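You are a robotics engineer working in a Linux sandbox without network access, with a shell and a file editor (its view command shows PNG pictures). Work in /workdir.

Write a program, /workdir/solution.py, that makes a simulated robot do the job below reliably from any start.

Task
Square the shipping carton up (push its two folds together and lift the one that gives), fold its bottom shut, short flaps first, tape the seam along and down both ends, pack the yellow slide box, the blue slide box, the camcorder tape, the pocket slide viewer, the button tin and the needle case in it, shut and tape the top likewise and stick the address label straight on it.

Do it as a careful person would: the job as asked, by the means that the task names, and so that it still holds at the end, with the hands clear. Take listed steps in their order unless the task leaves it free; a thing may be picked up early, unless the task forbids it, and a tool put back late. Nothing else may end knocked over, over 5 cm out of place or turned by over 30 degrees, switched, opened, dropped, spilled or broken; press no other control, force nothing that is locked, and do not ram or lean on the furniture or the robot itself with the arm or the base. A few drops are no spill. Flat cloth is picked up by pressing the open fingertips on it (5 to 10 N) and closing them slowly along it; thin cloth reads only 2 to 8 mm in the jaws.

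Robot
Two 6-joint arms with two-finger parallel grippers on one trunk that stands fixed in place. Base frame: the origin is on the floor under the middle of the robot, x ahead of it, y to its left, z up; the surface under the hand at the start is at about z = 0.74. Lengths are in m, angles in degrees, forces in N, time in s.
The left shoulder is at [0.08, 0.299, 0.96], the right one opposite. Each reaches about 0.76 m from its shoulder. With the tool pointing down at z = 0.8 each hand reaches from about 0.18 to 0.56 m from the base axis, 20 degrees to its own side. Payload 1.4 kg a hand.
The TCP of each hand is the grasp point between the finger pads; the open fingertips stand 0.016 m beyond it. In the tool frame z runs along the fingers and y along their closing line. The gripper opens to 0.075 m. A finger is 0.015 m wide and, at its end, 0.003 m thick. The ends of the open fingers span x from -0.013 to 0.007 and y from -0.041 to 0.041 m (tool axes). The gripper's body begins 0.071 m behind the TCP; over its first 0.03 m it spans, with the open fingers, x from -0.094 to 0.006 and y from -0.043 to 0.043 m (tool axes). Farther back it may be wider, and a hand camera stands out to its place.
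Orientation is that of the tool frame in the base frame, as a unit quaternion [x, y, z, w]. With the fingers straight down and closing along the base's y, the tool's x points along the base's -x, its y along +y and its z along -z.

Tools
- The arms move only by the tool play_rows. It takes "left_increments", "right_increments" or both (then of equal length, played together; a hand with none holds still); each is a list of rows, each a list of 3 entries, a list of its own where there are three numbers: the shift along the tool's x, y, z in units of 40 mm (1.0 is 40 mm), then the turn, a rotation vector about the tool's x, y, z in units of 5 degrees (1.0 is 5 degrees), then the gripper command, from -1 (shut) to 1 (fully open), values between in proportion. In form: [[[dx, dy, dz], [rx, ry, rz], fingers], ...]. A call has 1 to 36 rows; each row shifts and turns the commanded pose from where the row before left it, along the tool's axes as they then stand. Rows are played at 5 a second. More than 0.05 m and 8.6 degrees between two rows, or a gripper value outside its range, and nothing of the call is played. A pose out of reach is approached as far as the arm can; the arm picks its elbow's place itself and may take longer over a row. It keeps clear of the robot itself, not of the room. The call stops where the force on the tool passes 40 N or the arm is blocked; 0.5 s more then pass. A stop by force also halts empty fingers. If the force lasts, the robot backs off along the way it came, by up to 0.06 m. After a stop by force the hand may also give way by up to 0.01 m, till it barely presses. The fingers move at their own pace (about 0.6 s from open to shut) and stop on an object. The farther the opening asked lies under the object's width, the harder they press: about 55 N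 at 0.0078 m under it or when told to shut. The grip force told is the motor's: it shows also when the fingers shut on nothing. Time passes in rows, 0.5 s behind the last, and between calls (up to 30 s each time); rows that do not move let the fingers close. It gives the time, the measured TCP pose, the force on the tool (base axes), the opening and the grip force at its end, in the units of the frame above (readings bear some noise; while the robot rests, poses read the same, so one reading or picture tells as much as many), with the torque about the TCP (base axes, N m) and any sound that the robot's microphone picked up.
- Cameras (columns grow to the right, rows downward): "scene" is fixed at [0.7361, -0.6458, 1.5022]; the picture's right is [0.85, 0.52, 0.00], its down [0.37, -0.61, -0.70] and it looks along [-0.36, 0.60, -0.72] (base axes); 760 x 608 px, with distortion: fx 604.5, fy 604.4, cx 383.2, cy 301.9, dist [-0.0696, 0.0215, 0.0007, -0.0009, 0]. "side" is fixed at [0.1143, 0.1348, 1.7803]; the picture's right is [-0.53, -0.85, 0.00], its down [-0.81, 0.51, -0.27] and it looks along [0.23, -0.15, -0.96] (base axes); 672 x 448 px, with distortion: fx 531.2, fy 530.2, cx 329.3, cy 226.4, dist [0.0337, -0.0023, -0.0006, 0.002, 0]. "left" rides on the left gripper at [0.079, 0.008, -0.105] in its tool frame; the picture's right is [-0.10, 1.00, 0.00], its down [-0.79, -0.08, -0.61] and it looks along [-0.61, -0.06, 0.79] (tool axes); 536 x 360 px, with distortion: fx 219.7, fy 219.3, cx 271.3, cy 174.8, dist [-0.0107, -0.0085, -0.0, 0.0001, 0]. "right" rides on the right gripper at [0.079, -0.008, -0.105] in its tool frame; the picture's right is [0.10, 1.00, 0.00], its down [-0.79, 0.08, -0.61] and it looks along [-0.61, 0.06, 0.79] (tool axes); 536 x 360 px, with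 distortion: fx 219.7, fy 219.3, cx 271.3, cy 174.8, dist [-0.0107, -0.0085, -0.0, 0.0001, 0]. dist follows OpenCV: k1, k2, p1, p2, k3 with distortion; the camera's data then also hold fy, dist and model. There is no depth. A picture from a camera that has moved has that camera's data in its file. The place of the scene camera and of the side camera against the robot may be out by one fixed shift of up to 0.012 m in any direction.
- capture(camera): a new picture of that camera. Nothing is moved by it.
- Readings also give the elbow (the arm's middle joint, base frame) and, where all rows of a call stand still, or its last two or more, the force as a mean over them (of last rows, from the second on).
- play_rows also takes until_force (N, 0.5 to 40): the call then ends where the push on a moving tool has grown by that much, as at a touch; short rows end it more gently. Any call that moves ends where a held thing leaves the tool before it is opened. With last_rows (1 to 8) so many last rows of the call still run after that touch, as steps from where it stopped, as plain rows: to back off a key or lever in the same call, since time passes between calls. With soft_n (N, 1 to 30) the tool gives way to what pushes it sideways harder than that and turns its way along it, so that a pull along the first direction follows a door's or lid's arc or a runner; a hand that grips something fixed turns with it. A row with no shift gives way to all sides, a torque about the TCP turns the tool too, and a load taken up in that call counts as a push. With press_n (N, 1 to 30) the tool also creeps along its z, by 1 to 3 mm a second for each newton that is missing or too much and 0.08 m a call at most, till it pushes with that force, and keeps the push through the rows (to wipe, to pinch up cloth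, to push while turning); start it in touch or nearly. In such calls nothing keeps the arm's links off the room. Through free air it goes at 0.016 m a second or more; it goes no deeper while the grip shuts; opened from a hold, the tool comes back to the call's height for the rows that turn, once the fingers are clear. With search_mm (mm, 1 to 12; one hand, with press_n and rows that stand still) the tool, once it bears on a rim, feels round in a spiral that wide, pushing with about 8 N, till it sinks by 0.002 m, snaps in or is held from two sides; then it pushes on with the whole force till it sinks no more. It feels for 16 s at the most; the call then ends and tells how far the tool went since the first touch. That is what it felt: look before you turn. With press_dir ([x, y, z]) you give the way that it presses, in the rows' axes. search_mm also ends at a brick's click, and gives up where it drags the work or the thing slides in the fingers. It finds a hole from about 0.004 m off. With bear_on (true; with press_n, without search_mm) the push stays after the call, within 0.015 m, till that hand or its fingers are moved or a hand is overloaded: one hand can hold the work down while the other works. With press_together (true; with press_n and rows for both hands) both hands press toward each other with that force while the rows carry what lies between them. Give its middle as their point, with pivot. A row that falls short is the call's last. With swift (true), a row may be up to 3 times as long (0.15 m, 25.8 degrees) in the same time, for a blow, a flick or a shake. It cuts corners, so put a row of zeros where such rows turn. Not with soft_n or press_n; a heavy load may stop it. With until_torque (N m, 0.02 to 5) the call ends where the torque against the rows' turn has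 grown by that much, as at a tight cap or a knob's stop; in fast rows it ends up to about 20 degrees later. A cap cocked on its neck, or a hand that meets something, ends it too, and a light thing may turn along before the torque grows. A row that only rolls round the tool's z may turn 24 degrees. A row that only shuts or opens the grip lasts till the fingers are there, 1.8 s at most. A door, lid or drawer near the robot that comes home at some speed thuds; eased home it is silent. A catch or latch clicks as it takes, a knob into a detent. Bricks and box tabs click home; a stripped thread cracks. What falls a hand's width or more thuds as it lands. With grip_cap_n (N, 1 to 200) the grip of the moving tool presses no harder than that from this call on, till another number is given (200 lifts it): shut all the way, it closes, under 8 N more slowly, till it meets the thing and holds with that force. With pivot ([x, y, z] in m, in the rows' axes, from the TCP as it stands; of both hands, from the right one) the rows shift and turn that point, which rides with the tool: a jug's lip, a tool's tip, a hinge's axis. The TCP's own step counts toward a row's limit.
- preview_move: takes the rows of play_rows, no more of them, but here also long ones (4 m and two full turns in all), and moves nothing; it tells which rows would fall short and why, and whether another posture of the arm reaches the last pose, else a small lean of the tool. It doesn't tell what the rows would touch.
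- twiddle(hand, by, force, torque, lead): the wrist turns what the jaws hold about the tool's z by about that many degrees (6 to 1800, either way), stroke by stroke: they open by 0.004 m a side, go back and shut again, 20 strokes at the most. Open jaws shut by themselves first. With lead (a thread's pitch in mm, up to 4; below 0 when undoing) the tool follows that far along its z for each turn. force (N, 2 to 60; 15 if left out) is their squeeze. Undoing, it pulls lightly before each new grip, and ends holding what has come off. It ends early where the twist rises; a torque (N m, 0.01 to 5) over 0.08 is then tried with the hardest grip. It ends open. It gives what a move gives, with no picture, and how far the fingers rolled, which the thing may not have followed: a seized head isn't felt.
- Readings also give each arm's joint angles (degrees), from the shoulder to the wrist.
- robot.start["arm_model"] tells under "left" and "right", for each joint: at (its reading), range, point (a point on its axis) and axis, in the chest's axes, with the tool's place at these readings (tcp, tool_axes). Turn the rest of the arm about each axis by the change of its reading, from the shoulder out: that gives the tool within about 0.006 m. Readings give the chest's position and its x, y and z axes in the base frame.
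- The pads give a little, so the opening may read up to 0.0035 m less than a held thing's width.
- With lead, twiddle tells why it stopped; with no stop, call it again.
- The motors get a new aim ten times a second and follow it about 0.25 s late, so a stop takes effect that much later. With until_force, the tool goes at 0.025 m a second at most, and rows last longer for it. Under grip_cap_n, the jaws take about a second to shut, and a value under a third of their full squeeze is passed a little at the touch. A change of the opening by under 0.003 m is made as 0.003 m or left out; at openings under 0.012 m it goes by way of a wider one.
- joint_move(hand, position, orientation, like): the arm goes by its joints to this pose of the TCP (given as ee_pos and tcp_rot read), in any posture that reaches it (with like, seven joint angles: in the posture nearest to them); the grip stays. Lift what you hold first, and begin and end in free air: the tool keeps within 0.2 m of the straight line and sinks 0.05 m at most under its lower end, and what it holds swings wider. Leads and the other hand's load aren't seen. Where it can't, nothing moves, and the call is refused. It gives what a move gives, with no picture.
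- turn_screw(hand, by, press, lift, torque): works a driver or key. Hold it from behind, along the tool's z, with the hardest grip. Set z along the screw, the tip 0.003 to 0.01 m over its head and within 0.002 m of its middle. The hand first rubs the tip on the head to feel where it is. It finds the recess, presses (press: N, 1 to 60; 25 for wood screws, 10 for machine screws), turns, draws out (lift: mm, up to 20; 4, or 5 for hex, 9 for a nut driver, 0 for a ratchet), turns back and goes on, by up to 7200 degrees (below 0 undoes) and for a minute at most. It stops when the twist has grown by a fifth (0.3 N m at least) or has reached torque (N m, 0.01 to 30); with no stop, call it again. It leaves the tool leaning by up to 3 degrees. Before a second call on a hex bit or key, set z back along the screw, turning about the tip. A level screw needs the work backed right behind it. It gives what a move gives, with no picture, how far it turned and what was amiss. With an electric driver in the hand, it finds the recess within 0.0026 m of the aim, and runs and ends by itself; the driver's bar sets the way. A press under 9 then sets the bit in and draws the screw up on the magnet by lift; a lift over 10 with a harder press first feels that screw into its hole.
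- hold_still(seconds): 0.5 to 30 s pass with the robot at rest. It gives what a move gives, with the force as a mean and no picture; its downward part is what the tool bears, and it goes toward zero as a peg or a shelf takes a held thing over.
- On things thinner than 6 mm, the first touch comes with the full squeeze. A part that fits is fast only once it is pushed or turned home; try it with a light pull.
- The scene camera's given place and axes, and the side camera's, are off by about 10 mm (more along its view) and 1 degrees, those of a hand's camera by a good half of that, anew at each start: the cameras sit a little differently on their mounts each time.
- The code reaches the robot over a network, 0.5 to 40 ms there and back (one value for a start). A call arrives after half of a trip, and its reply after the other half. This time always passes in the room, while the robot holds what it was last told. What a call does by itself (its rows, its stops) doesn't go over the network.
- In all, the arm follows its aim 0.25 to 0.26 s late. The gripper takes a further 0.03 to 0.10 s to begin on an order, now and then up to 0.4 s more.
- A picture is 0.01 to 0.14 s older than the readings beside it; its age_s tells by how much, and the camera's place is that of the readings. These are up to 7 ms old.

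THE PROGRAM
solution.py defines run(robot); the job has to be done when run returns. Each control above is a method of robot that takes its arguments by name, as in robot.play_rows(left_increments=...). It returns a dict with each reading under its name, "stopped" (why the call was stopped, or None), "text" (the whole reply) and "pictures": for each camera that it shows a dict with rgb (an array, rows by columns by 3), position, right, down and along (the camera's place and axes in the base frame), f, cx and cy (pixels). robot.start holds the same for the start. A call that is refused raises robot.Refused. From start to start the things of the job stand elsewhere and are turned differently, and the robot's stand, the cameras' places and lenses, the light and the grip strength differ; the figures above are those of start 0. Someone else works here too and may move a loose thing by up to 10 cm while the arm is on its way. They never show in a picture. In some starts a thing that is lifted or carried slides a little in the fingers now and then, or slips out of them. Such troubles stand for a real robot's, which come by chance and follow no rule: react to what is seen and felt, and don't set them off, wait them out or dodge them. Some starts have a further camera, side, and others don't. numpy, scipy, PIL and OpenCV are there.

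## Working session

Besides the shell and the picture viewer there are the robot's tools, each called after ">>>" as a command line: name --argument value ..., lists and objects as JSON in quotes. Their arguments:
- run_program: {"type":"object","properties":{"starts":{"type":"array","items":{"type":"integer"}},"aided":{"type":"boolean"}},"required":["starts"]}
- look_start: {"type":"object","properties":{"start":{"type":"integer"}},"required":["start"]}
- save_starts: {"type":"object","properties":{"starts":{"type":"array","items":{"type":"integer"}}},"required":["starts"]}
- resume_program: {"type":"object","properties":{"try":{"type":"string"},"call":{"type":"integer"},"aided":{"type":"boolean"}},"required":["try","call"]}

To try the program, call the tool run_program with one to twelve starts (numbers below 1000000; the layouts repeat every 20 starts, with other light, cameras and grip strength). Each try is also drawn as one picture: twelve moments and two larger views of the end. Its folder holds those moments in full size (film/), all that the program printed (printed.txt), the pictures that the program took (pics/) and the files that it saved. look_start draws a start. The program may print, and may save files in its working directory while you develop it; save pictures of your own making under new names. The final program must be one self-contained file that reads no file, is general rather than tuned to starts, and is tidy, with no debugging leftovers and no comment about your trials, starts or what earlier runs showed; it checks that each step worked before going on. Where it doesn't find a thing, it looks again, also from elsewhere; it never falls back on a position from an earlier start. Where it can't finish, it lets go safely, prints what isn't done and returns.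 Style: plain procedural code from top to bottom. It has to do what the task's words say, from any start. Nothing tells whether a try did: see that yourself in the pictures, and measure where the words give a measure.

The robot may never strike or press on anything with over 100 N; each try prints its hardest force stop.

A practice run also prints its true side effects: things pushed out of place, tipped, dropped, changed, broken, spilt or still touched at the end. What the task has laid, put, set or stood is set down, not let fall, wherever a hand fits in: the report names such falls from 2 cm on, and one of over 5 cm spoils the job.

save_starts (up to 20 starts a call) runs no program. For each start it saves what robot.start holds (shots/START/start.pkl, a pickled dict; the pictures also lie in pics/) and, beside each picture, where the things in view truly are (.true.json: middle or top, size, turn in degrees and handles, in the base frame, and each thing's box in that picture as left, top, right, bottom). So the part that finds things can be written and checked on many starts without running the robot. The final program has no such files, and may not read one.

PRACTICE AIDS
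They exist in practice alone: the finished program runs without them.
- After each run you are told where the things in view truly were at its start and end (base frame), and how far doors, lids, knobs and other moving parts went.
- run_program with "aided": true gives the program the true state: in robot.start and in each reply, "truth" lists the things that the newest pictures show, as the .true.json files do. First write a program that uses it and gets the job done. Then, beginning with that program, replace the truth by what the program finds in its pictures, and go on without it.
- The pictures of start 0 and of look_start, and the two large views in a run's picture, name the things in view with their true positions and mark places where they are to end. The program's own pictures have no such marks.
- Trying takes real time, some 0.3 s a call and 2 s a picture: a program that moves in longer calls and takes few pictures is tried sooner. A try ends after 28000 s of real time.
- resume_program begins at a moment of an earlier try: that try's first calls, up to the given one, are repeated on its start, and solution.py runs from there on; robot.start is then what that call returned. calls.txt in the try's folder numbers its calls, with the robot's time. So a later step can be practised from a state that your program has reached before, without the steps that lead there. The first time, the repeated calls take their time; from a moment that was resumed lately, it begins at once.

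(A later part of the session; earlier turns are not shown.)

```bash
cd /workdir && cat src/run.py && cat src/job.py
```

```text
# ---------------------------------------------------------------- the job

def get_ready():
    """Learn the arms' and cameras' errors, find the things and choose the places to work at."""
    pictures = survey()
    calibrate(pictures)
    S['flat'] = flat = find_all(pictures)
    S['turned'], S['gun home'] = 0, S['things']['tape gun']
    S['bay'] = np.interp(flat[1, 3], [-0.11, 0, 0.16, 0.3], [-0.1, -0.065, -0.065, 0.075])
    S['far'] = max(-0.1, flat[1, 3] - 0.265)
    yaw, y = np.clip(heading(S['things']['address label']), -5, 5), S['bay'] - 0.315
    STAND[0] = placed(0, 0, 0.77, yaw), STAND[0][1]
    S['gun aside'] = placed(0.256 - y * np.radians(yaw), y, LEVELS['tape gun'], angle_of(y + 0.255, 0.2) + 98)


def open_carton():
    clear_bench(S['flat'])
    mark('clear')  #D
    square_up(S['flat'])


def stand_on_flaps():
    stand_up(placed(0.35, max(S['bay'], S['gun home'][1, 3] + 0.24), ON_FLAPS, -62))
    shift_gun(S['gun aside'])
    find_carton({}, *HANDS)


def fold_shut():
    level = (ON_FLAPS, ON_BOTTOM)[S['turned']]
    fold_shorts(placed((0.34, 0.37)[S['turned']], S['bay'], level, -62))
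    mark('shorts')  #D
    start_long(placed(0.44, S['far'], level, (-46, -52)[S['turned']]))
    mark('started')  #D
    fold_long()


def stand_on_bottom():
    turn_over()
    S['turned'], S['skew'] = 1, 0
    find_carton({}, *HANDS)
    stand_up(placed(0.325, S['bay'], ON_BOTTOM, -58))
    find_carton({}, 'left')


def put_label_on():
    clear_of_gun = S['gun home'][1, 3] + 0.22
    if S['carton'][1, 3] < clear_of_gun - 0.01:
        shove(clear_of_gun)
    take_label()
    stick_label()


def tidy_up():
    travel('left', PARK['left'], OPEN)
    for _ in range(3):
        shift_gun(S['gun home'])
        require(find('tape gun', 'right'), 'the tape gun is nowhere to be seen')
        far, angle = distance(S['things']['tape gun'], S['gun home'])
        if far < 0.025 and angle < 12:
            return travel('right', PARK['right'])
    raise Failed('the tape gun does not stay in its place')


def let_be():
    """Take the pushes off, put back what is carried and bring the hands clear."""
    for hand in HANDS[::-1]:
        with suppress(Failed, S['robot'].Refused):
            relax(hand)
            go(hand, pose(hand), least=4)
    for hand in HANDS[::-1]:
        with suppress(Failed, S['robot'].Refused):
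            if hand in S['carried']:
                go(hand, shifted(pose(hand), 0, 0, 0.04), speed=0.08)
                travel(hand, shifted(S['taken at'], 0, 0, 0.05))
                lower(hand, shifted(S['taken at'], 0, 0, 0.003), 0.045)
                S['load'][hand] = np.zeros(3), np.zeros(3)
                del S['carried'][hand]
            let_go(hand, gap=width(hand) + 0.02)
            travel(hand, PARK[hand])


def run(robot):
    todo = [('find the things', get_ready), ('square the carton up', open_carton), ('stand it up', stand_on_flaps),
            ('fold the bottom shut', fold_shut), ('tape the bottom', tape_seam), ('turn the carton over', stand_on_bottom),
            ('pack the goods', pack), ('fold the top shut', fold_shut), ('tape the top', tape_seam),
            ('stick the label on', put_label_on), ('put the tape gun back', tidy_up)]
    begin(robot)
    todo = start(robot, todo)  #D
    try:
        while todo:
            todo[0][1]()
            check(NAMES[todo[0][0]])  #D
            del todo[0]
    except (Failed, robot.Refused) as trouble:
        failed(trouble)  #D
        say(f'Stopped: {trouble}. Not done: ' + ', '.join(task for task, _ in todo) + '.')
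        let_be()


# ---------------------------------------------------------------- small moves

def drawn_back(T, by):
    return T @ frame([0, 0, -by])


def height(hand):
    return apply(pose(hand), S['contact'][hand])[2]


def lower(hand, T, by):
    """Go down to the pose from so far above it, and tell whether nothing was met on the way."""
    for z in np.linspace(by, 0, int(by / 0.011) + 2)[1:]:
        stopped = go(hand, shifted(T, 0, 0, z), speed=0.05)
        if stopped or (pose(hand)[2, 3] > T[2, 3] + z + 0.006 and pushing(hand)[2] < -6):
            note(f'met at {z}')  #D
            return z < 0.001
    return True


def hover(hand, name, above, grip):
    """Go over the thing, and follow it if it has been moved meanwhile."""
    for _ in range(4):
        before = S['things'][name]
        travel(hand, above(before), grip)
        there = S['goal'][hand]
        require(find(name, hand), f'the {name} is nowhere to be seen')
        if distance(before, S['things'][name])[0] < 0.02 and distance(there, S['goal'][hand])[0] < 0.01:
            del S['solids'][name]
            return S['things'][name]
    raise Failed(f'the {name} cannot be made out')


def approach(spots, grip, folds):
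    """Bring the hands to their spots in the carton's frame, and follow it if it has been moved meanwhile."""
    for _ in range(4):
        before = S['carton']
        for hand, T in spots.items():
            travel(hand, before @ T, grip)
        seen = find_carton(folds, *spots)
        if distance(before, S['carton'])[0] < 0.02:
            return seen
    raise Failed('the carton cannot be made out')


def take_flap(hand, before, hold):
    S['contact'][hand] = np.zeros(3)
    travel(hand, before, opening(0.04))
    go(hand, hold, speed=0.08, exact=True)
    fingers(hand, SHUT)
    note('take')  #D
    require(0.0008 < width(hand) < 0.008, 'the hand did not get hold of a flap')


def let_go(hand, *way, gap=0.03):
    fingers(hand, opening(gap))
    relax(hand)
    go(hand, list(way) or drawn_back(S['goal'][hand], 0.06), speed=0.12)


# ---------------------------------------------------------------- squaring the carton up

def press_down(hand, T, force):
    go(hand, T, speed=0.03)
    go(hand, T, push={hand: -force * Z}, least=3)
    return height(hand)


def lift_fold(flat, sweep):
    """Pin the lower wall by the strip of its flap that shows, push the right fold toward it and lift that fold."""
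    S['contact'] = {'left': vec(0.006, 0.003, 0.016), 'right': vec(0, -0.0375, 0.016)}
    floor = dict.fromkeys(HANDS, BOARD)
    slant = turn(X, -np.interp(flat[1, 3], [-0.125, -0.095, 0.08], [57, 48, 25])) @ aim(0, -8)

    def pin(x, z):
        return flat @ tip([x, -0.012, floor['left'] + z], slant, S['contact']['left'])

    def pad(y, z, lean):
        return flat @ tip([0.111, y, floor['right'] + z], turn(X, lean) @ aim(), S['contact']['right'])

    travel('left', pin(0.143, 0.035), SHUT)
    travel('right', pad(-0.266, 0.07, 8), OPEN)
    first, flat = flat, find_flat(flat)
    if distance(first, flat)[0] > 0.015:
        return flat
    settle(HANDS, 0.002)
    go('right', pad(-0.267, 0.02, 8), speed=0.1, exact=True)
    floor['right'] = press_down('right', pad(-0.267, 0, 9), 4)
    floor['left'] = press_down('left', pin(0.143, 0), 16)
    go('left', pin(0.143, 0), least=2)
    for x in (0.141, 0.137, 0.132, 0.127, 0.122, 0.118, 0.115):
        track({'left': pin(x, sweep)})
        print('sweep', x, apply(inverse(flat) @ pose('left'), S['contact']['left']) - floor['left'] * Z)  #D
    rise = press_down('left', pin(0.113, 0.002), 16) - floor['left']
    print('rise', round(rise, 4), apply(inverse(flat) @ pose('left'), S['contact']['left']), floor)  #D
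    for y in (-0.258, -0.252, -0.247, -0.243, -0.241, -0.24, -0.24, -0.24):
        track({'right': pad(y, 0.002, 17)}, most=7)
        if pushing('right')[1] > 4:
            break
    note('pin', 'left', 'scene')  #D
    if rise < 0.0055 and pushing('right')[1] > 3:
        relax('right')
        arc = [(a, -0.107 - 0.147 * np.cos(np.radians(a)), 0.147 * np.sin(np.radians(a)) - 0.003)
               for a in (2, 6, 12, 20, 30, 40, 50, 58)]
        for a, y, z in arc:
            move({'left': S['goal']['left'], 'right': pad(y, z, min(28, 15 + a))}, speed=0.05, least=3,
                 push={'left': [-1, -5, -16], 'right': [0, 5 if a < 3 else 7, 0]})
        note('lifted', 'scene')  #D
        move({'left': S['goal']['left'], 'right': [pad(y - 0.006, z, 28) for _, y, z in arc[:2:-1]]}, speed=0.06,
             push={'left': [0, 0, -16]})
    relax('right')
    go('right', [shifted(S['goal']['right'], 0, -0.018, 0.004), pad(-0.275, 0.11, 10)], speed=0.1)
    go('left', S['goal']['left'], least=3)
    relax('left')
    go('left', [pin(0.125, 0.02), pin(0.125, 0.09)], speed=0.1)
    shift_frame(frame([0, 0, BOARD - 0.001 - min(np.mean(list(floor.values())), floor['left'] + 0.001)]))
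    return flat


def square_up(flat):
    """Open the flat carton into a tube that lies on its front wall."""
    S['skew'] = -88
    for sweep in (0.0075, 0.0075, 0.009, 0.0065, 0.008):
        flat = find_flat(lift_fold(flat, sweep))
        if S['skew'] > -80:
            mark('open')  #D
            return push_folds(flat)
    raise Failed('the flat carton would not open')


def push_folds(flat):
    """Push the two folds together and past square, so that the creases keep the tube open."""
    S['contact'] = dict.fromkeys(HANDS, TIP)
    away = vec(0.07, -np.clip(flat[1, 3], 0.08, 0.145))

    def both(a, slack=0.0):
        share = 1 if S['skew'] > -60 else np.clip((a - 35) / 55, 0, 1)
        x, y = away * share
        c, s = np.cos(np.radians(a)), np.sin(np.radians(a))
        out, up = max(0.15 * c, 0.128 * c), min(0.15 * s - 0.016, 0.128 * s)
        low, lean = np.interp(a, [25, 50, 70], [0.002, 0.006, 0.011]), 54 if S['skew'] > -60 else np.interp(a, [40, 120], [10, 54])
        return {'left': flat @ tip([x, y + 0.116 + slack / 2, BOARD + low], turn(X, -lean) @ aim(0, 8 * share)),
                'right': flat @ tip([x, y - 0.118 - out - slack, BOARD + up],
                                    turn(X, np.interp(a, [15, 60], [8, 0])) @ aim(0, 15 * share))}

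    beside = {hand: shifted(both(15)[hand], 0, 0.008 * SIDE[hand], 0.001) for hand in HANDS}
    move({hand: shifted(beside[hand], 0, 0, 0.08) for hand in HANDS}, grip=dict.fromkeys(HANDS, SHUT))
    settle(HANDS, 0.002)
    move(beside, speed=0.08)
    note('beside', 'scene')  #D
    set_carton(flat @ frame([*away, ON_SIDE], LYING))
    for angles, seconds in (((25, 35, 50, 65, 85, 105, 131), 6), ((65, 85, 105, 134), 20), ((65, 85, 105, 137), 30)):
        for a in angles:
            move(both(a), speed=0.07, push={'left': [0, -3.5, -2 * (a < 40)], 'right': [0, 3.5, -a / 50]}, least=3)
        S['reply'] = S['robot'].hold_still(seconds=seconds)
        note('over', 'scene')  #D
        S['skew'] = -5
        move({hand: [both(a, 0.004)[hand] for a in range(125, 50, -10)] for hand in HANDS}, speed=0.06)
        find_carton({}, 'right', doubt=10)
        if S['skew'] > -11:
            break
    move({'left': [shifted(S['goal']['left'], 0, 0.015, 0.03), shifted(S['goal']['left'], 0, 0.04, 0.16)],
          'right': shifted(S['goal']['right'], 0, -0.08, 0.07)}, speed=0.15)
    find_carton({}, *HANDS)
    require(abs(S['skew']) < 18, 'the carton did not stay square')


def stand_up(goal, tries=4):
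    """Take the lying carton by its upper flap and stand it on its far end."""
    require(tries, 'the lying carton cannot be made out')
    aside = crease('back', S['skew']) @ inverse(HINGES['back'])
    C = S['carton'] @ aside
    hold, edge = frame([0.01, WIDE, 0.105], aim(0, 45)), apply(C, [0, -WIDE, BOARD - goal[2, 3]])

    def tipped(a):
        return frame(edge, turn(C[:3, 0], -a)) @ frame(-edge) @ C

    first = frame((C @ hold)[:3, 3], (tipped(26) @ hold)[:3, :3])
    S['contact']['left'] = np.zeros(3)
    S['solids']['carton'] = (C @ frame([-0.02, 0, 0]), (0.13, WIDE, HIGH + FLAP))
    before = shifted(first, C[:3, :3] @ vec(-0.025, 0, 0.04))
    travel('right', PARK['right'])
    travel('left', shifted(before, 0.01, 0, 0.065), opening(0.07))
    there = S['carton']
    find_carton({}, 'left')
    if distance(there, S['carton'])[0] > 0.015:
        return stand_up(goal, tries - 1)
    go('left', [shifted(before, 0, 0, 0.045), before, first], speed=0.06)
    go('left', tipped(26) @ hold, opening(0.008), speed=0.08)
    fingers('left', SHUT)
    note('tipped', 'scene', 'left')  #D
    require(0.0008 < width('left') < 0.008, 'the hand did not get hold of the lying carton')
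    halfway = frame([*(C[:2, 3] + goal[:2, 3]) / 2, tipped(60)[2, 3] + 0.01], tipped(60)[:3, :3])
    go('left', [halfway @ hold, shifted(goal, 0, 0, 0.02) @ hold], speed=0.1, spin=30, exact=True)
    go('left', shifted(goal, 0, 0, -0.001) @ hold, speed=0.03)
    let_go('left')
    set_carton(goal @ inverse(aside))


def turn_over():
    """Pinch the carton's ends near its front wall, so that it swings onto its back as it is lifted."""
    S['contact'] = dict.fromkeys(HANDS, TIP)
    slant = {'left': aim(30, 50, -45), 'right': aim(125, 58, 40)}

    def pinch(T, out=0.0):
        return {h: T @ tip([-SIDE[h] * (0.116 + out), 0, 0], slant[h]) for h in HANDS}

    def carry(T, force=7, **options):
        move(pinch(T), push={h: force * SIDE[h] * T[:3, 0] for h in HANDS}, **options)

    approach(pinch(frame([0, -0.052, 0.008]), 0.035), SHUT, FOLDED)
    axle = S['carton'] @ frame([0, -0.052, -0.012])
    down = placed(0.39, S['bay'], ON_SIDE + 0.052, -85)
    move(pinch(axle, 0.01), speed=0.08)
    settle(HANDS, 0.002)
    carry(axle, least=4)
    note('pinched', 'scene')  #D
    carry(shifted(between(axle, down, 0.3), -0.015, 0, 0.088), speed=0.08)
    note('hung', 'scene')  #D
    carry(shifted(down, -0.02, 0, 0.04), speed=0.08)
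    carry(shifted(down, 0, 0, -0.002), speed=0.05)
    note('laid', 'scene')  #D
    carry(down, 0, least=3)
    move({h: [pinch(down, 0.03)[h], shifted(pinch(down, 0.05)[h], 0, 0, 0.06)] for h in HANDS}, speed=0.1)
    set_carton(down @ frame([0, 0, -0.052], turn(X, 90)) @ frame([0, 0, -0.012]))


# ---------------------------------------------------------------- folding the flaps

def fold_short(hand, R, along, most):
    """Fold the short flap on the hand's side well in, while the other hand holds the front flap."""
    mate = HANDS[hand == 'left']
    S['contact'][hand] = TIP

    def on(a, out=0.004):
        point = [np.interp(a, [40, 110], [along, along / 2]), -out, 0.057]
        return tip(apply(flap(hand, a), point), S['carton'][:3, :3] @ R)

    travel(hand, shifted(on(0, 0.045), 0, 0, 0.01), SHUT)
    go(hand, on(0, 0.025), speed=0.08, exact=True)
    a, force = -20, 2.5
    for _ in range(14):
        push = force * flap(hand, a + 15)[:3, 1]
        move({hand: on(min(a + 22, most)), mate: S['goal'][mate]}, push={hand: push, mate: push * [-1, -1, 0] - 2 * Z},
             speed=0.07, least=2)
        _, inward, up = apply(inverse(flap(hand)) @ pose(hand), TIP)
        a, before = angle_of(inward, up) + 4, a
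        note(f'{hand} a{a:.0f} r{np.hypot(inward, up) * 1000:.0f} F{force}', *['scene'] * (a < before + 12 or a > most - 10 or before < 15 < a).item())  #D
        if a > most - 10 or np.hypot(inward, up) > 0.085:
            break
        force = min(force + 2, 11) if a < before + 12 else max(force - 1.5, 5.5)
< truncated lines 353-432 >
...hifted(S['goal']['left'], -0.005 * flap('front', 72)[:3, 1])
    go('left', free, opening(0.016), wait=1)
    go('left', drawn_back(free, 0.06), speed=0.1)
    note('alone', 'scene')  #D
    go('right', on_front(90, 0.002), push={'right': -15 * Z}, speed=0.02)
    find_carton({'left': 90, 'right': 90, 'front': 86}, 'left')
    go('left', drawn_back(end_of('front', 75), 0.06), speed=0.08)
    take_flap('left', drawn_back(end_of('back', 0), 0.06), end_of('back', 0))
    bend('back', (14, 28, 46), 6)
    bend('back', (58, 72), 8)
    S['reply'] = S['robot'].hold_still(seconds=6)
    bend('back', (55, 40), 0)
    let_go('left', gap=0.025)
    go('right', [on_front(65), on_front(55, 0.02)], speed=0.08)
    set_carton(S['carton'], 0.11)
    travel('right', PARK['right'])


def on_seam(z):
    """The open left hand with a finger over each long flap, in the carton's frame."""
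    return tip([-0.018, 0, z], aim(0, np.interp(z, [0.05, 0.13], [33, 40])))


def hold_shut(folds):
    S['contact']['left'] = TIP
    approach({'left': on_seam(0.13)}, OPEN, folds)
    go('left', S['carton'] @ on_seam(0.1), speed=0.08, exact=True)
    go('left', S['carton'] @ on_seam(0.082), speed=0.04)
    go('left', S['carton'] @ on_seam(0.049), push={'left': -22 * Z}, speed=0.02)
    note('seam', 'scene')  #D
    require(height('left') < S['carton'][2, 3] + 0.06, 'the long flaps do not go down')


# ---------------------------------------------------------------- taping

def take_gun(hold):
    G = hover('right', 'tape gun', lambda G: shifted(G @ hold, 0, 0, 0.09), opening(0.056))
    go('right', shifted(G @ hold, 0, 0, 0.012), speed=0.08, exact=True)
    go('right', G @ hold, speed=0.03)
    fingers('right', SHUT)
    require(0.016 < width('right') < 0.026, 'the hand did not get hold of the tape gun')
    hold_gun(hold)
    S['taken at'] = G @ hold
    go('right', shifted(G @ hold, 0, 0, 0.04), speed=0.08)
    return G


def hold_gun(hold):
    S['gun hold'] = hold
    S['load']['right'] = 5 * Z, apply(inverse(hold), [0.02, 0, 0])
    S['contact']['right'] = apply(inverse(hold), ROLLER)
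    S['carried']['right'] = np.c_[apply(inverse(hold), GUN_BALLS[:, :3]), GUN_BALLS[:, 3]]


def lay_gun(G):
    hold = G @ S['gun hold']
    go('right', shifted(hold, 0, 0, 0.035), speed=0.1, exact=True)
    lower('right', shifted(hold, 0, 0, 0.003), 0.032)
    S['load']['right'] = np.zeros(3), np.zeros(3)
    go('right', S['goal']['right'], least=2)
    del S['carried']['right']
    let_go('right', shifted(hold, 0, 0, 0.08), gap=0.05)
    set_thing('tape gun', G)


def shift_gun(goal):
    """Move the gun over the table, turning it where it lay at first, clear of the label."""
    G = take_gun(TURNING_GRIP)
    aside = S['gun aside']
    go('right', placed(aside[0, 3], S['gun home'][1, 3], G[2, 3] + 0.04, heading(aside)) @ TURNING_GRIP, speed=0.12)
    lay_gun(goal)


def lay_tape():
    """One strip: up the right end, along the seam and down the left end, where the blade cuts it."""
    def gun(x, z, dip):
        R = turn(Y, dip) @ turn(X, 90)
        return S['carton'] @ frame(vec(x, 0, z) - R @ ROLLER, R) @ S['gun hold']

    def roller():
        return apply(inverse(S['carton']) @ pose('right'), S['contact']['right'])

    def roll(steps, force):
        for x, z, dip in steps:
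            track({'right': gun(x, z, dip)}, push={'right': S['carton'][:3, :3] @ force}, speed=0.06, most=6)
            rolled((x, z, dip))  #D
            require(np.linalg.norm(roller() - [x, 0, z]) < 0.035, 'the carton gave way under the tape gun')

    set_carton(S['carton'], HIGH)
    G = take_gun(TAPING_GRIP)
    go('right', shifted(G @ TAPING_GRIP, 0, 0, 0.15), speed=0.12)
    swing({'right': gun(0.19, 0.04, 105)}, speed=0.15, spin=30)
    hold_gun(find_gun_in_hand())
    find_carton(FOLDED, *HANDS)
    go('right', gun(0.138, 0, 106), speed=0.08, exact=True)
    mark('gun')  #D
    roll([(0.124, -0.002, 108)], -6.5 * X)
    set_carton(S['carton'] @ frame(np.clip(roller()[0] - 0.125, -0.008, 0.008) * X), HIGH)
    roll([(0.124, z, 108) for z in (0.008, 0.02, 0.032, 0.04)], -7 * X)
    roll([(0.122, 0.05, 108)], -2 * X)
    roll([(0.118, 0.064, 105), (0.108, 0.066, 105)], 0 * X)
    for _ in range(4):
        roll([(0.101, 0.065, 103)], 0 * X)
        if abs(roller()[0] - 0.101) < 0.003:
            break
    roll([(x, 0.062, 100) for x in np.linspace(0.1, 0.04, 6)], -8 * Z)
    note('cells', 'scene')  #D

    # The tape now keeps the flaps shut, and the left hand holds the carton from beside the seam.
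    edge = S['carton'] @ tip([-0.075, 0.054, 0.05], aim(-40, 50, -45))
    go('left', S['carton'] @ on_seam(0.05), least=3)
    go('left', [S['carton'] @ shifted(on_seam(0.075), -0.02, 0, 0), shifted(edge, 0, 0, 0.025)], SHUT, speed=0.1, exact=True)
    go('left', edge, push={'left': -4 * Z}, speed=0.05)
    go('left', edge, push={'left': -20 * Z}, least=4)
    note('edge', 'scene')  #D
    roll([(x, 0.062, np.interp(x, [-0.06, 0.035], [35, 100])) for x in np.linspace(0.02, -0.103, 9)], -8 * Z)
    roll([(-0.108, 0.062, 35)], -2 * Z)
    roll([(-0.12, 0.063, 35), (-0.13, 0.054, 35), (-0.13, 0.042, 35)], 0 * X)
    roll([(-0.124, 0.038, 34)], 2.5 * X)
    roll([(-0.124, z, 33) for z in (0.036, 0.038, 0.03, 0.02, 0.01, 0.002)], 7 * X)
    note('wall2', 'scene')  #D
    roll([(-0.124, 0.002, dip) for dip in (42, 50, 58)], 7 * X)
    relax('right')
    go('right', gun(-0.15, 0.004, 40), speed=0.06)
    go('left', edge, least=4)
    go('left', shifted(edge, 0, 0, 0.04), speed=0.1)
    mark('taped')  #D
    travel('left', PARK['left'], OPEN)
    go('right', [gun(-0.15, 0.1, 40), gun(0.02, 0.1, 90), gun(0.19, 0.1, 105)], speed=0.15)
    swing({'right': shifted(S['gun aside'] @ S['gun hold'], 0, 0, 0.15)}, speed=0.15, spin=30)
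    hold_gun(find_gun_in_hand())
    lay_gun(S['gun aside'])


def tape_seam():
    """Tape the seam, look at it from both ends, and go over it again if the tape has not taken everywhere."""
    folds = {'left': 88, 'right': 88, 'front': 50, 'back': 40}
    for _ in range(3):
        hold_shut(folds)
        lay_tape()
        travel('left', S['carton'] @ tip([-0.15, 0.02, 0.13], aim(0, 42)), OPEN)
        travel('right', S['carton'] @ tip([0.19, -0.045, 0.06], aim(85, 42, 90)), OPEN)
        pictures, folds = views(*HANDS), FOLDED
        find_carton(FOLDED, pictures=pictures)
        if not untaped(pictures):
            return
    say('Not done: some of the seam still looks bare after three strips of tape.')


def shove(y):
    """Push the shut carton along its seam with two fingertips, till its middle is so far to the left."""
    def against(x):
        return tip([x, 0, 0], turn(X, 32) @ aim(180, 14, 180))

    S['contact']['right'] = TIP
    travel('left', PARK['left'])
    approach({'right': shifted(against(0.15), 0, 0, 0.08)}, OPEN, FOLDED)
    C = S['carton']
    by = (C[1, 3] - y) / C[1, 0]
    go('right', C @ against(0.14), speed=0.1, exact=True)
    track({'right': [C @ against(x) for x in np.linspace(0.12, 0.112 - by, 6)]}, speed=0.05, most=8)
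    relax('right')
    go('right', [C @ against(0.14 - by), shifted(C @ against(0.15 - by), 0, 0, 0.08)], speed=0.1)
    set_carton(C @ frame([-by, 0, 0]), HIGH)
    find_carton(FOLDED, 'right')


# ---------------------------------------------------------------- packing

def corners(name):
    return BULK[name][1] * [(x, y, z) for x in (-1, 1) for y in (-1, 1) for z in (-1, 1)]


def best_hold(name, G):
    """The left hand's hold on a thing that leaves most reach and room, and suits its place in the carton."""
    size, _, lean, _ = GOODS[name]
    step = {'button tin': 15, 'pocket slide viewer': 90}.get(name, 180)
    point = [0.022 if step == 180 else 0.006, 0, 0.004 - size[2] / 2]
    ways = [(yaw, more, side) for yaw in range(0, 360, step) for more in (-20, -10, 0, 10, 20) for side in (-14, -7, 0, 7, 14)]
    holds = np.array([placed(0, 0, 0.0006 * abs(side), yaw) @ tip(point, turn(X, side) @ aim(0, lean + more))
                      for yaw, more, side in ways])
    paths = np.stack([shifted(G, 0, 0, z) @ holds for z in (0, 0.025, 0.06)], 1)
    others = [solid for other, solid in S['solids'].items() if other != name]
    return holds[np.argmax(merit('left', paths, others, size[1] + 0.018) - np.square(ways) @ [0, 0.003, 0.004])]


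def pick(name):
    size = GOODS[name][0]
    S['contact']['left'] = TIP
    for _ in range(4):
        G = hover('left', name, lambda G: shifted(G @ best_hold(name, G), 0, 0, 0.06), opening(size[1] + 0.024))
        hold = best_hold(name, G)
        go('left', shifted(G @ hold, 0, 0, size[2] + 0.006), speed=0.08, exact=True)
        if lower('left', G @ hold, size[2] + 0.006):
            fingers('left', SHUT, grip_cap_n=25)
            note('pick', 'left')  #D
            if size[1] - 0.009 < width('left') < size[1] + 0.009:
                hold, S['taken at'] = inverse(G) @ pose('left'), pose('left')
                S['carried']['left'] = np.c_[apply(inverse(hold), 0.7 * corners(name)), np.full(8, 0.014)]
                go('left', shifted(S['goal']['left'], 0, 0, 0.05), speed=0.1)
                return hold
        let_go('left', shifted(S['goal']['left'], 0, 0, 0.05), gap=0.075)
    raise Failed(f'the hand did not get hold of the {name}')


def release(*way):
    del S['carried']['left']
    fingers('left', opening(width('left') + 0.009), grip_cap_n=200)
    relax('left')
    go('left', way, speed=0.1)


def holding():
    return width('left') > 0.012


def clear_bench(flat):
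    """Set goods that lie close to the carton's left fold farther off."""
    border = max(0.125, S['bay'] + 0.14 - flat[1, 3])
    for name in GOODS:
        x, y, _ = apply(inverse(flat) @ S['things'][name], corners(name)).T
        if y.min() > max(border, 0.15 * (x.min() < 0.03 and x.max() > -0.03)):
            continue
        hold, G = pick(name), S['things'][name]
        spots = frame(apply(flat, grid(-0.05, 0.17, border + 0.06, 0.33, LEVELS[name] + 0.002, 0.01).reshape(-1, 3)), G[:3, :3])
        others = list(S['solids'].values())
        free = room(balls('left', joints_for('left', spots @ hold), width('left') + 0.02), others)
        T = spots[np.argmax(merit('left', np.stack([spots, frame(0.045 * Z) @ spots], 1) @ hold, others) + 60 * np.minimum(free, 0.04))] @ hold
        go('left', shifted(T, 0, 0, 0.045), speed=0.12, exact=True)
        lower('left', T, 0.045)
        release(shifted(T, 0, 0, 0.045))
        set_thing(name, T @ inverse(hold))


def stow(name, hold):
    """Lower the thing between the upright flaps onto its place, the hand leaning clear of the long walls."""
    _, row, lean, below = GOODS[name]

    def inside(z, lean, share):
        x = np.interp(lean, [5, 20, 36], [0.012, 0.035, 0.06])
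        return frame([x, 0.032 * row * share, z], turn(X, 14 * row * share) @ aim(0, lean))

    floor = 0.011 - HIGH + (GOODS[below][0][2] if below else 0)
    depth = floor - apply(inside(0, lean, 1) @ inverse(hold), corners(name))[:, 2].min()
    way = [inside(0.165, max(lean, 22), 0.3), inside(0.1, max(lean, 16), 0.7), inside(max(0.035, depth + 0.02), lean, 1)]
    travel('left', S['carton'] @ way[0])
    if not holding():
        release(S['carton'] @ way[0])
        return False
    find_carton({}, 'left')
    way = [S['carton'] @ T for T in way]
    go('left', way, speed=0.1, exact=True)
    T = S['carton'] @ inside(depth, lean, 1)
    lower('left', T, way[-1][2, 3] - T[2, 3])
    note('stow', 'left', 'scene')  #D
    release(*way[::-1])
    return True


def pack():
    for name in GOODS:
        for _ in range(3):
            if stow(name, pick(name)) or not find(name, 'left'):
                break
        else:
            raise Failed(f'the {name} keeps slipping out of the hand')
        S['solids'].pop(name, None)
        mark(name.split()[0])  #D
    find_carton({}, 'left')


# ---------------------------------------------------------------- labelling

def label_pinch(x, z, tilt):
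    """The right hand with its jaws above and below the label's near end, in the label's axes."""
    slant = np.interp(S['middle'], [0.1, 0.19], [-42, -35])
    return tip([x, -0.006, z], turn(Y, tilt) @ turn(Z, slant) @ aim(0, 90, 90))


def take_label():
    S['contact']['right'] = TIP
    tilt = np.interp(np.linalg.norm((S['things']['address label'][:3, 3] - SHOULDERS['right'])[:2]), [0.34, 0.39], [54, 45])
    for deeper in (0, 0.004, 0.008):
        L = hover('right', 'address label', lambda L: L @ label_pinch(-0.08, 0.025, tilt + 3), opening(0.044))
        go('right', L @ label_pinch(-0.085, 0.001, tilt), speed=0.06, exact=True)
        go('right', L @ label_pinch(-0.062, 0.001, tilt), speed=0.05)
        track({'right': [L @ label_pinch(x + deeper, 0.001, tilt) for x in (-0.05, -0.043, -0.041)]}, speed=0.04, most=5)
        note('label', 'right', 'scene')  #D
        go('right', L @ label_pinch(deeper - 0.038, 0.014, tilt), opening(0.01), speed=0.04)
        fingers('right', SHUT)
        go('right', [L @ label_pinch(-0.025, 0.06, 48), L @ label_pinch(0.01, 0.13, 48)], speed=0.05)
        note('peeled', 'right', 'scene')  #D
        set_thing('address label', L)
        if width('right') > 0.0002 or not find('address label', 'right'):
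            return
    raise Failed('the hand did not get hold of the label')


def stick_label():
    """Lay the hanging label on from its far end, and hold it down while the fingers come off its glue."""
    ahead = placed(0.002, -0.005, HIGH + 0.003, 180)
    travel('right', S['carton'] @ ahead @ label_pinch(-0.02, 0.12, 40))
    find_carton(FOLDED, 'right')
    top = S['carton'] @ ahead
    go('right', top @ label_pinch(-0.018, 0.095, 35), speed=0.06, exact=True)
    note('over', 'right', 'scene')  #D
    go('right', [top @ label_pinch(x, z, 35) for x, z in ((-0.018, 0.068), (-0.03, 0.045), (-0.038, 0.02), (-0.039, 0.012))],
       speed=0.04)
    note('laid', 'right', 'scene')  #D
    S['contact']['left'] = TIP
    thumb = S['carton'] @ tip([-0.015, 0, HIGH + 0.002], aim(0, 35))
    travel('left', shifted(thumb, 0, 0, 0.04), SHUT)
    press_down('left', thumb, 12)
    go('right', top @ label_pinch(-0.04, 0.02, 35), opening(0.012), speed=0.03)
    go('right', [top @ label_pinch(-0.085, 0.02, 35), top @ label_pinch(-0.09, 0.06, 50)], speed=0.04)
    note('out', 'right', 'scene')  #D
    go('right', top @ label_pinch(-0.04, 0.05, 60), SHUT, speed=0.08)
    press_down('right', top @ label_pinch(-0.04, 0, 60), 8)
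    note('pressed', 'scene')  #D
    move({hand: S['goal'][hand] for hand in HANDS}, least=3)
    move({hand: shifted(S['goal'][hand], 0, 0, 0.06) for hand in HANDS}, speed=0.1)
    travel('right', PARK['right'], OPEN)
    pictures = views('left')
    by, support = fit(rigid([LOOKS['address label'][1][0]], top), (0.012, 0.008, 0.001, 5), pictures)
    saw('address label', pictures, nudged(top, by), support); print('    LABEL', by)  #D
    require(support > 0.4 and abs(by[3]) < 10, 'the label does not lie straight on the carton')
```

```bash
cd /workdir && sed -n 248,340p src/job.py; cat src/find.py
```

```text
        _, inward, up = apply(inverse(flap(hand)) @ pose(hand), TIP)
        a, before = angle_of(inward, up) + 4, a
        note(f'{hand} a{a:.0f} r{np.hypot(inward, up) * 1000:.0f} F{force}', *['scene'] * (a < before + 12 or a > most - 10 or before < 15 < a).item())  #D
        if a > most - 10 or np.hypot(inward, up) > 0.085:
            break
        force = min(force + 2, 11) if a < before + 12 else max(force - 1.5, 5.5)
    S['reply'] = S['robot'].hold_still(seconds=3)
    back = [on(0.8 * a, 0.006), on(0.5 * a, 0.008), shifted(on(0.37 * a, 0.01), 0, 0, 0.045)]
    move({hand: back, mate: S['goal'][mate]}, speed=0.1)
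    return a > most - 10


def end_of(name, a):
    """The left hand's hold on the end of a long flap."""
    way = 1 if name == 'front' else -1
    return flap(name, a) @ frame([-0.092 * way, 0, 0.052], aim(90 - 90 * way, 67 if name == 'front' else 55))


def fold_shorts(near):
    hold = frame([-0.05, 0, 0.057], aim(0, 45))
    approach({'left': drawn_back(HINGES['front'] @ hold, 0.06)}, opening(0.04), {})
    take_flap('left', drawn_back(flap('front') @ hold, 0.06), flap('front') @ hold)
    set_carton(near)
    go('left', flap('front') @ hold, speed=0.06)
    find_carton({}, 'right')
    require(any(fold_short('right', aim(90, 6), along, 108) for along in (-0.056, -0.06, -0.05)), 'the right flap jams')
    find_carton({'right': 58}, 'right')
    hold = flap('front', -5) @ frame([0.085, 0, 0.048], aim(180, 10))
    beside = shifted(hold, S['carton'][:3, :3] @ vec(0.06, 0, 0.015))
    take_flap('right', beside, hold)
    let_go('left')
    require(any(fold_short('left', aim(-10, 40, -15), along, 102) for along in (0.03, 0.04)), 'the left flap jams')
    find_carton({'left': 58, 'right': 58}, 'left')
    take_flap('left', drawn_back(end_of('front', 0), 0.06), end_of('front', 0))
    let_go('right', beside)


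def start_long(far):
    """The right hand lies along both short flaps, or the first long one would jam on their edges."""
    def iron(z):
        return S['carton'] @ tip([-0.058, 0.017, z], aim(180, 40, 180), [-0.007, 0, 0.016])

    find_carton({'left': 58, 'right': 58}, 'right')
    S['contact']['right'] = vec(-0.05, 0, -0.027)
    travel('right', iron(0.135), SHUT)
    go('right', iron(0.088), speed=0.08, exact=True)
    go('right', iron(0.042), push={'right': -4 * Z}, speed=0.05)
    note('iron', 'scene', 'left')  #D
    bend('front', (14, 28, 46), 5)
    relax('right')
    go('right', [iron(0.075), S['carton'] @ tip([-0.04, 0.02, 0.15], aim(155, 45, 160))], speed=0.1)
    travel('right', S['carton'] @ tip([0.1, -0.07, 0.16], aim(100, 35)))
    ahead = far
    for _ in range(3):
        set_carton(ahead)
        go('left', end_of('front', 46), speed=0.06)
        set_carton(far)
        travel('right', on_front(46, 0.06))
        find_carton({'left': 88, 'right': 88, 'front': 44}, 'right')
        lag = np.r_[(far - S['carton'])[:3, 3], heading(far) - heading(S['carton'])]
        if np.linalg.norm(lag[:2]) < 0.009 and abs(lag[3]) < 2.5:
            break
        ahead = nudged(ahead, np.clip(lag, [-0.025, -0.025, 0, -6], [0.025, 0.025, 0, 6]))


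def on_front(a, out=0.004):
    return tip(apply(flap('front', a), [0.04, -out, 0.057]), S['carton'][:3, :3] @ aim(90, 35))


def bend(name, angles, force):
    """Fold the long flap that the left hand holds, bearing down so that the carton does not tip."""
    go('left', [end_of(name, a) for a in angles], push={'left': -force * Z}, spin=25)
    note(f'{name}{angles[-1]}', 'scene')  #D


def fold_long():
    """The right fingertips keep the front flap down on the short ones while the back flap is folded over them."""
    S['contact']['right'] = TIP
    bend('front', (46,), 7)
    bend('front', (58, 72), 8)
    go('right', shifted(on_front(70), 0, 0, 0.012), speed=0.08, exact=True)
    go('right', on_front(70), speed=0.04)
    move({'left': S['goal']['left'], 'right': on_front(71)}, push={'right': -8 * Z}, least=5)
    note('shared', 'scene')  #D
    relax('left')
    free = shifted(S['goal']['left'], -0.005 * flap('front', 72)[:3, 1])
    go('left', free, opening(0.016), wait=1)
    go('left', drawn_back(free, 0.06), speed=0.1)
    note('alone', 'scene')  #D
    go('right', on_front(90, 0.002), push={'right': -15 * Z}, speed=0.02)
    find_carton({'left': 90, 'right': 90, 'front': 86}, 'left')
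    go('left', drawn_back(end_of('front', 75), 0.06), speed=0.08)
    take_flap('left', drawn_back(end_of('back', 0), 0.06), end_of('back', 0))


# ---------------------------------------------------------------- fitting shapes to pictures

WARM = vec(0, 0.5, 0.85)


def clear_of(picture, spheres):
    """Mask of the pixels that the balls leave free."""
    rows, columns = picture['rgb'].shape[:2]
    pixels = np.stack(np.meshgrid(np.arange(2, columns, 4), np.arange(2, rows, 4)), -1)
    rays = bearings(picture, pixels) @ picture['T'][:3, :3].T
    free = np.ones(len(rays), bool)
    for middles, radii in spheres:
        to = middles - picture['T'][:3, 3]
        beyond = (to * to).sum(1) - radii ** 2
        free &= (rays @ to[beyond > 0].T < np.sqrt(beyond[beyond > 0])).all(1)
    free = cv2.erode(free.reshape(pixels.shape[:2]).astype(np.uint8), np.ones((3, 3), np.uint8))
    return cv2.resize(free, (columns, rows), interpolation=cv2.INTER_NEAREST)


def tones(rgb):
    """Lightness and two hues, in which shade and colour cast are mere shifts."""
    return np.log(np.asarray(rgb, np.float32) + 20) @ np.float32([[0.33, 1.5, 0], [0.34, -1.5, 1.5], [0.33, 0, -1.5]])


def prepared(picture):
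    """The picture with its tones and with the mask of what the arms leave free."""
    picture = dict(picture, T=camera_place(picture, S['offset'], S['mount']))
    arms = [balls(h, picture['joints'][h] + S['offset'][h], picture['gaps'][h]) for h in HANDS]
    return dict(picture, tones=cv2.GaussianBlur(tones(picture['rgb']), (0, 0), 0.7), clear=clear_of(picture, arms))


def views(*hands):
    return [prepared(look(camera)) for camera in ('scene', *hands)]


def hidden(faces, eye, points):
    behind, rays = np.zeros(len(points), bool), points - eye
    for face in faces:
        sides = np.roll(face, -1, 0) - face
        normal = unit(np.cross(sides[0], sides[1]))
        share = (face[0] - eye) @ normal / (rays @ normal + 1e-12)
        inward = np.cross(normal, sides) / np.linalg.norm(sides, axis=1, keepdims=True)
        within = (eye + share[:, None] * rays) @ inward.T - (face * inward).sum(1)
        behind |= (within > 0).all(1) & (share > 0) & ((1 - share) * np.linalg.norm(rays, axis=1) > 0.004)
    return behind


def ticks(faces):
    """Matrices that make of the faces' corners the two ends of short pieces of their sides."""
    sizes = [len(face) for face in faces]
    corners, first = np.vstack(faces), np.eye(sum(sizes))
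    second = first[np.concatenate([np.roll(np.arange(end - n, end), -1) for n, end in zip(sizes, np.cumsum(sizes))])]
    lines = [np.linspace(a, b, int(np.linalg.norm((b - a) @ corners) / 0.018) + 2) for a, b in zip(first, second)]
    return np.vstack([line[:-1] for line in lines]), np.vstack([line[1:] for line in lines])


def edges_beside(picture, a, b, reach):
    """How well the picture shows an edge at 61 steps across each piece from a to b, and the steps in pixels."""
    u, v = project(picture, a), project(picture, b)
    scale = picture['f'] / apply(inverse(picture['T']), a)[:, 2:]
    step = (v - u)[:, ::-1] * [1, -1] / np.linalg.norm(v - u, axis=1, keepdims=True) * scale * reach / 30
    pixels = np.linspace(u, v, 8, axis=1)[:, 1:-1, None] + np.arange(-32, 33)[:, None] * step[:, None, None]
    across = cv2.remap(picture['tones'], pixels.reshape(-1, 65, 2).astype(np.float32), None, cv2.INTER_CUBIC,
                       borderMode=cv2.BORDER_REPLICATE).reshape(-1, 6, 65, 3).mean(1)
    slope = np.linalg.norm(across[:, 2:] - across[:, :-2], axis=2) / (2 * scale * reach / 30)
    crest = (slope[:, 1:-1] > slope[:, 2:]) & (slope[:, 1:-1] >= slope[:, :-2])
    return crest * (slope ** 2 / (slope ** 2 + 0.04 ** 2))[:, 1:-1], step


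def fit(shape, spread, pictures, reaches=(0.03, 0.012, 0.006), guess=0):
    """The changes, of about the given spread, by which the shape's faces lie best on the pictures' edges."""
    spread, x, chance = np.array(spread, float), np.zeros(len(spread)), np.random.default_rng(0)
    first, second = ticks(shape(guess + x))
    for reach in reaches:
        faces = shape(guess + x * spread)
        a, b = first @ np.vstack(faces), second @ np.vstack(faces)
        middles = (a + b) / 2
        moved = (first + second) / 2 @ [np.vstack(shape(guess + (x + 0.01 * e) * spread)) for e in np.eye(len(x))]
        tables, slopes, weights = [], [], []
        for p in pictures:
            seen = np.all([sample(p, end[None], p['clear'])[0] for end in (a, b)], 0)
            seen &= ~hidden(faces, p['T'][:3, 3], middles) & (np.linalg.norm(project(p, a) - project(p, b), axis=1) > 2)
            if seen.any():
                table, step = edges_beside(p, a[seen], b[seen], reach)
                shifts = project(p, moved[:, seen]) - project(p, middles[seen])
                tables.append(table)
                slopes.append(100 * (shifts * step).sum(2) / (step * step).sum(1))
                weights.append(np.minimum(1, 0.25 / np.linalg.norm(middles[seen] - p['T'][:3, 3], axis=1)))
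        if not tables:
            return guess + x * spread, 0.0
        table, slopes, weights = np.vstack(tables), np.hstack(slopes), np.concatenate(weights)
        near = np.exp(-0.5 * ((np.arange(-40, 41)[:, None] - np.arange(-30, 31)) / (2 + 0.018 / reach)) ** 2)
        table = (table[:, None] * near).max(2) * weights[:, None] / (weights.sum() + 3)
        best = x[None]
        for size in np.geomspace(1.3, 0.08, 12) * reach / reaches[0]:
            steps = chance.normal(0, size, (500, len(x))) * (chance.random((500, len(x))) < 0.5)
            tried = np.vstack([best, best[chance.integers(len(best), size=500)] + steps])
            support = table[np.arange(len(table)), np.clip((tried - x) @ slopes + 40.5, 0, 80).astype(int)].sum(1)
            order = np.argsort(0.002 * (tried ** 2).sum(1) - support)[:25]
            best = tried[order]
        x = best[0]
    return guess + x * spread, support[order[0]]


def card_in(picture):
    """Where the scene picture shows card (1) or wood (-1), at a quarter of its size; card is the pinker."""
    off = cv2.resize(picture['tones'], None, fx=0.25, fy=0.25, interpolation=cv2.INTER_AREA) - S['wood']['scene']
    pink, brown = off @ (0.01, 1, -0.6), abs(off @ WARM) < 0.22
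    pink -= np.percentile(pink[brown], 35)
    card = np.where(brown & (pink < 0.11), np.clip((pink - 0.019) / 0.012, -1, 1), -0.15 * (off @ WARM < 0))
    return card * cv2.resize(picture['clear'], card.shape[::-1], interpolation=cv2.INTER_NEAREST)


def outline(scenes, T, faces, reach=0.14):
    """The nudge of the frame by which its faces cover most card, and the share of card before and after."""
    card, best = np.clip(sum(card_in(p) for p in scenes), -1, 1), np.zeros(4)

    def enclosed(by):
        hull = cv2.convexHull(project(scenes[0], apply(nudged(T, by), np.vstack(faces))).astype(np.int32) - 1)
        return card[cv2.fillConvexPoly(np.zeros(card.shape, np.uint8), hull, 1, shift=2) > 0]

    for step, far, yaws in ((0.035, reach, (-25, 0, 25)), (0.012, 0.024, (-10, 0, 10)), (0.004, 0.008, (-4, 0, 4))):
        shifts = grid(-far - 0.001, far, -far - 0.001, far, 0, step).reshape(-1, 3)
        best = max((best + [*shift, yaw] for shift in shifts for yaw in yaws), key=lambda by: enclosed(by).sum())
    return best, *(enclosed(by).sum() / (enclosed(best).size + 1) for by in (0 * best, best))


def nudged(T, by):
    """The frame shifted by three lengths and turned about the vertical."""
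    return frame(T[:3, 3] + by[:3], turn(Z, by[3]) @ T[:3, :3])


def rigid(faces, T):
    return lambda by: [apply(nudged(T, by), face) for face in faces]


def spot(name, pictures, area):
    """Where in the area the thing's colours fit best, as seen from above, and how well."""
    faces, colours = zip(*LOOKS[name])
    plan = grid(*area, LEVELS[name] + faces[0][0, 2], 0.003)
    seen, total = 0, 1e-9
    for p in pictures:
        rays = p['T'][:3, 3] - plan
        weight = sample(p, plan, p['clear']) * (rays[..., 2] ** 4 * p['f'] / np.linalg.norm(rays, axis=2) ** 5) ** 2
        seen, total = seen + weight[..., None] * (sample(p, plan, p['tones']) - S['wood'][p['name']]), total + weight
    seen = (seen / total[..., None]).astype(np.float32)
    others = [solid for other, solid in S['solids'].items() if other != name]
    vacant = room((grid(*area, BOARD + 0.008, 0.003)[..., None, :], np.zeros(1)), others) > 0
    half, found = int(np.linalg.norm(np.vstack(faces)[:, :2], axis=1).max() / 0.003) + 3, []
    for yaw in range(-180, 180, 10):
        paint = np.full((8 * half + 4, 8 * half + 4, 3), WOOD, np.uint8)
        for face, colour in zip(faces, colours):
            cv2.fillConvexPoly(paint, (4 * half + 2 - (face @ turn(Z, yaw).T)[:, 1::-1] / 0.00075).astype(np.int32), colour)
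        pattern = tones(cv2.resize(paint, None, fx=0.25, fy=0.25, interpolation=cv2.INTER_AREA)) - tones(WOOD)
        cover = cv2.dilate((abs(pattern).max(2) > 0.01).astype(np.float32), np.ones((3, 3)))
        alike = sum(cv2.filter2D(seen[..., k], -1, pattern[..., k]) for k in range(3))
        alike *= 2 * vacant / (cv2.filter2D((seen * seen).sum(2), -1, cover) + (pattern * pattern).sum())
        found.append((alike.max(), *plan.reshape(-1, 3)[alike.argmax(), :2], LEVELS[name], yaw))
    return placed(*max(found)[1:]), max(found)[0]


# ---------------------------------------------------------------- finding the things

BENCH = (0.1, 0.68, -0.82, 0.72)


def set_thing(name, T):
    S['things'][name] = T
    S['solids'][name] = T @ BULK[name][0], BULK[name][1]


def locate(name, pictures, area=BENCH):
    """Note where the pictures show the thing, and tell whether they do."""
    T, score = spot(name, pictures, area)
    by, support = fit(rigid([face for face, _ in LOOKS[name]], T), (0.004, 0.004, 0.002, 6), pictures, (0.012, 0.006))
    saw(name, pictures, nudged(T, by), score, support)  #D
    found = score > 0.5 and score + support > 1.1
    if found:
        set_thing(name, nudged(T, by))
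    return found


def find(name, hand):
    """Look for the thing round its last place; failing that, all over the bench and from elsewhere."""
    x, y = S['things'][name][:2, 3]
    return locate(name, views(hand), (x - 0.22, x + 0.22, y - 0.22, y + 0.22)) or locate(name, look_round(hand))


def look_round(hand, spots=((0.25, 0.3, 0), (0.4, 0.24, 4))):
    """Pictures from above the hand's side of the bench."""
    pictures = []
    for x, y, lean in spots:
        travel(hand, frame([x, S['middle'] - 0.08 * (hand == 'right') + y * SIDE[hand], 0.99], aim(0, lean)))
        pictures.append(look(hand))
    travel(hand, PARK[hand])
    return [prepared(p) for p in pictures + [look('scene')]]


def find_all(pictures):
    """Find the things, beginning with the survey's pictures, and give the flat carton's frame."""
    pictures, wood = [prepared(p) for p in pictures if p['name'] != 'side'], grid(0.17, 0.55, -0.45, 0.35, BOARD, 0.01)
    S['wood'] = {name: np.median(np.vstack([sample(p, wood, p['tones'])[sample(p, wood, p['clear']) > 0]
                                            for p in pictures if p['name'] == name]), 0) for name in ('scene', *HANDS)}
    scenes = pictures[-1:]
    for aside in (frame([0.24, -0.5, 1.02], aim(-45, 15)), frame([0.38, 0, 1.1], aim(45, 35)), PARK['right'], None):
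        by, _, share = outline(scenes, frame(0.3 * X), flat_faces(), 0.315)
        if share > 0.7 or aside is None:
            break
        travel('right', aside)
        scenes.append(prepared(look('scene')))
    require(share > 0.3, 'the flat carton is nowhere to be seen')
    by, support = fit(rigid(flat_faces(), np.eye(4)), (0.01, 0.01, 0.004, 3), pictures, guess=by + [0.3, 0, 0, 0])
    saw('flat', pictures[-1:], placed(*by), share, support)  #D
    S['middle'] = by[1]
    S['solids']['wall'] = frame([0.3, by[1] + 0.65, 1]), (1, 0.1, 1)
    closer = {hand: [p for p in pictures if p['name'] == hand] + look_round(hand) for hand in HANDS}
    for name in LOOKS:
        hand = 'left' if name in GOODS else 'right'
        require(locate(name, closer[hand]) or locate(name, look_round(hand, ((0.3, 0.1, 10), (0.33, 0.36, 5)))),
                f'the {name} is nowhere to be seen')
    M = levelling()
    shift_frame(M)
    for name, T in S['things'].items():
        set_thing(name, placed(*apply(M, T[:3, 3]), heading(T)))
    return placed(*apply(M, [*by[:2], BOARD])[:2], 0, by[3])


def levelling():
    """The small move that brings the things, as seen, to the heights that they have on a level bench."""
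    pivot = vec(0.35, S['middle'], BOARD)
    x, y, z = np.array([T[:3, 3] - [*pivot[:2], LEVELS[name]] for name, T in S['things'].items()]).T
    c = least_squares(lambda c: np.r_[(c[0] + c[1] * x + c[2] * y - z) / 0.001, c[1:] / 0.02], np.zeros(3), loss='soft_l1').x
    print('level', c[0], np.degrees(c[1:]), (z - c[0] - c[1] * x - c[2] * y) * 1000)  #D
    return frame(pivot, turn([-c[2], c[1], 0], np.degrees(1))) @ frame(-pivot - c[0] * Z)


def moved(pictures, T, faces):
    """Roughly how far the carton is from where it should be, if its outline clearly says so."""
    by, before, after = outline(pictures[:1], T, faces)
    if after > max(0.35, before + 0.2): print('    MOVED', by, before, after)  #D
    return by * (after > max(0.35, before + 0.2))


def find_flat(flat):
    """The frame of the carton that lies flat or a little open; its skew is noted."""
    pictures = views(*HANDS)

    def shape(by):
        lift = np.sin(np.radians(abs(by[4]))) * Z + (1 - np.cos(np.radians(by[4]))) * Y
        return [apply(nudged(flat, by), face + np.outer(np.minimum(LONG - face[:, 1], 2 * WIDE), lift))
                for face in flat_faces()]

    far = moved(pictures, flat, flat_faces())
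    by, support = max((fit(shape, (0.012, 0.012, 0.002, 3, 5), pictures, guess=np.r_[far, a]) for a in (1, 16)),
                      key=lambda found: found[1])
    S['skew'] = abs(by[4]) - 88
    seen_flat(pictures, shape(by), by, support)  #D
    return nudged(flat, by[:4] * [1, 1, 0, 1])


def set_carton(C, reach=HIGH + FLAP):
    S['carton'] = C
    S['solids']['carton'] = (C @ frame([0, 0, (reach - HIGH - FLAP) / 2]), (LONG, WIDE, (reach + HIGH + FLAP) / 2))


def find_carton(folds, *hands, doubt=4, pictures=None):
    """Note the carton's place and skew, and give its flaps' folds; those that are expected are passed in."""
    C, pictures, upper = S['carton'], pictures or views(*hands), vec(*[folds.get(name, 0) for name in HINGES])
    spread = [0.015, 0.015, 0.002, 7, 0.3 if S['turned'] else doubt, *np.where((upper > 5) & (upper < 85), 10, 3)]

    def shape(by):
        return [apply(nudged(C, by), face) for face in carton_faces(S['skew'] + by[4], upper + by[5:], 90 * S['turned'])]

    by, support = fit(shape, spread, pictures)
    far = moved(pictures, C, carton_faces(S['skew'], upper, 90 * S['turned']))
    if far.any():
        by, support = max((by, support), fit(shape, spread, pictures, guess=np.r_[far, np.zeros(5)]), key=lambda found: found[1])
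    S['skew'] += by[4]
    set_carton(nudged(C, by[:4] * [1, 1, 0, 1]), HIGH + FLAP * np.cos(np.radians(upper.min())))
    seen_carton(pictures, C, by, upper, support)  #D
    require(support > 0.25, 'the carton is not as it should be')
    return dict(zip(HINGES, upper + by[5:]))


def find_gun_in_hand():
    """The hand's hold on the gun, which may have slid and swung between the pads."""
    del S['carried']['right']
    H, faces = pose('right'), [face for face, _ in LOOKS['tape gun']]

    def slid(by):
        return frame(by[:3], turn([0, by[3], by[4]], 1)) @ inverse(S['gun hold'])

    pictures = [prepared(look('right'))]
    by, support = fit(lambda by: [apply(H @ slid(by), face) for face in faces], (0.005, 0.001, 0.004, 4, 1), pictures)
    seen_gun(pictures, H @ slid(by), by, support)  #D
    return inverse(slid(by))


def untaped(pictures):
    """The places along the seam and down both ends, unrolled, where no picture shows tape."""
    bare = []
    told = []  #D
    for s in (-0.15, -0.125, *np.linspace(-0.1, 0.1, 11), 0.125, 0.15):
        down = max(abs(s) - 0.112, 0)
        points = apply(S['carton'], [(np.clip(s, -0.112, 0.112), y, 0.05 - down) for y in (-0.011, 0.011, -0.048, 0.048)])
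        normal, redder = S['carton'][:3, :3] @ (np.sign(s) * X if down else Z), 0
        for p in pictures:
            if unit(p['T'][:3, 3] - points[0]) @ normal > 0.2 and sample(p, points[None], p['clear']).all():
                hue = sample(p, points[None], p['tones'])[0] @ WARM
                redder = max(redder, hue[:2].min() - hue[2:].mean())
        if redder < 0.15:
            bare.append(s)
        told.append(redder)  #D
    keep('tape', pictures, [apply(S['carton'], f) for f in carton_faces(S['skew'], [90] * 4, 90 * S['turned'])]); print(NSNAP[0] - 1, 'TAPE', (100 * np.array(told)).round().astype(int))  #D
    return bare
```

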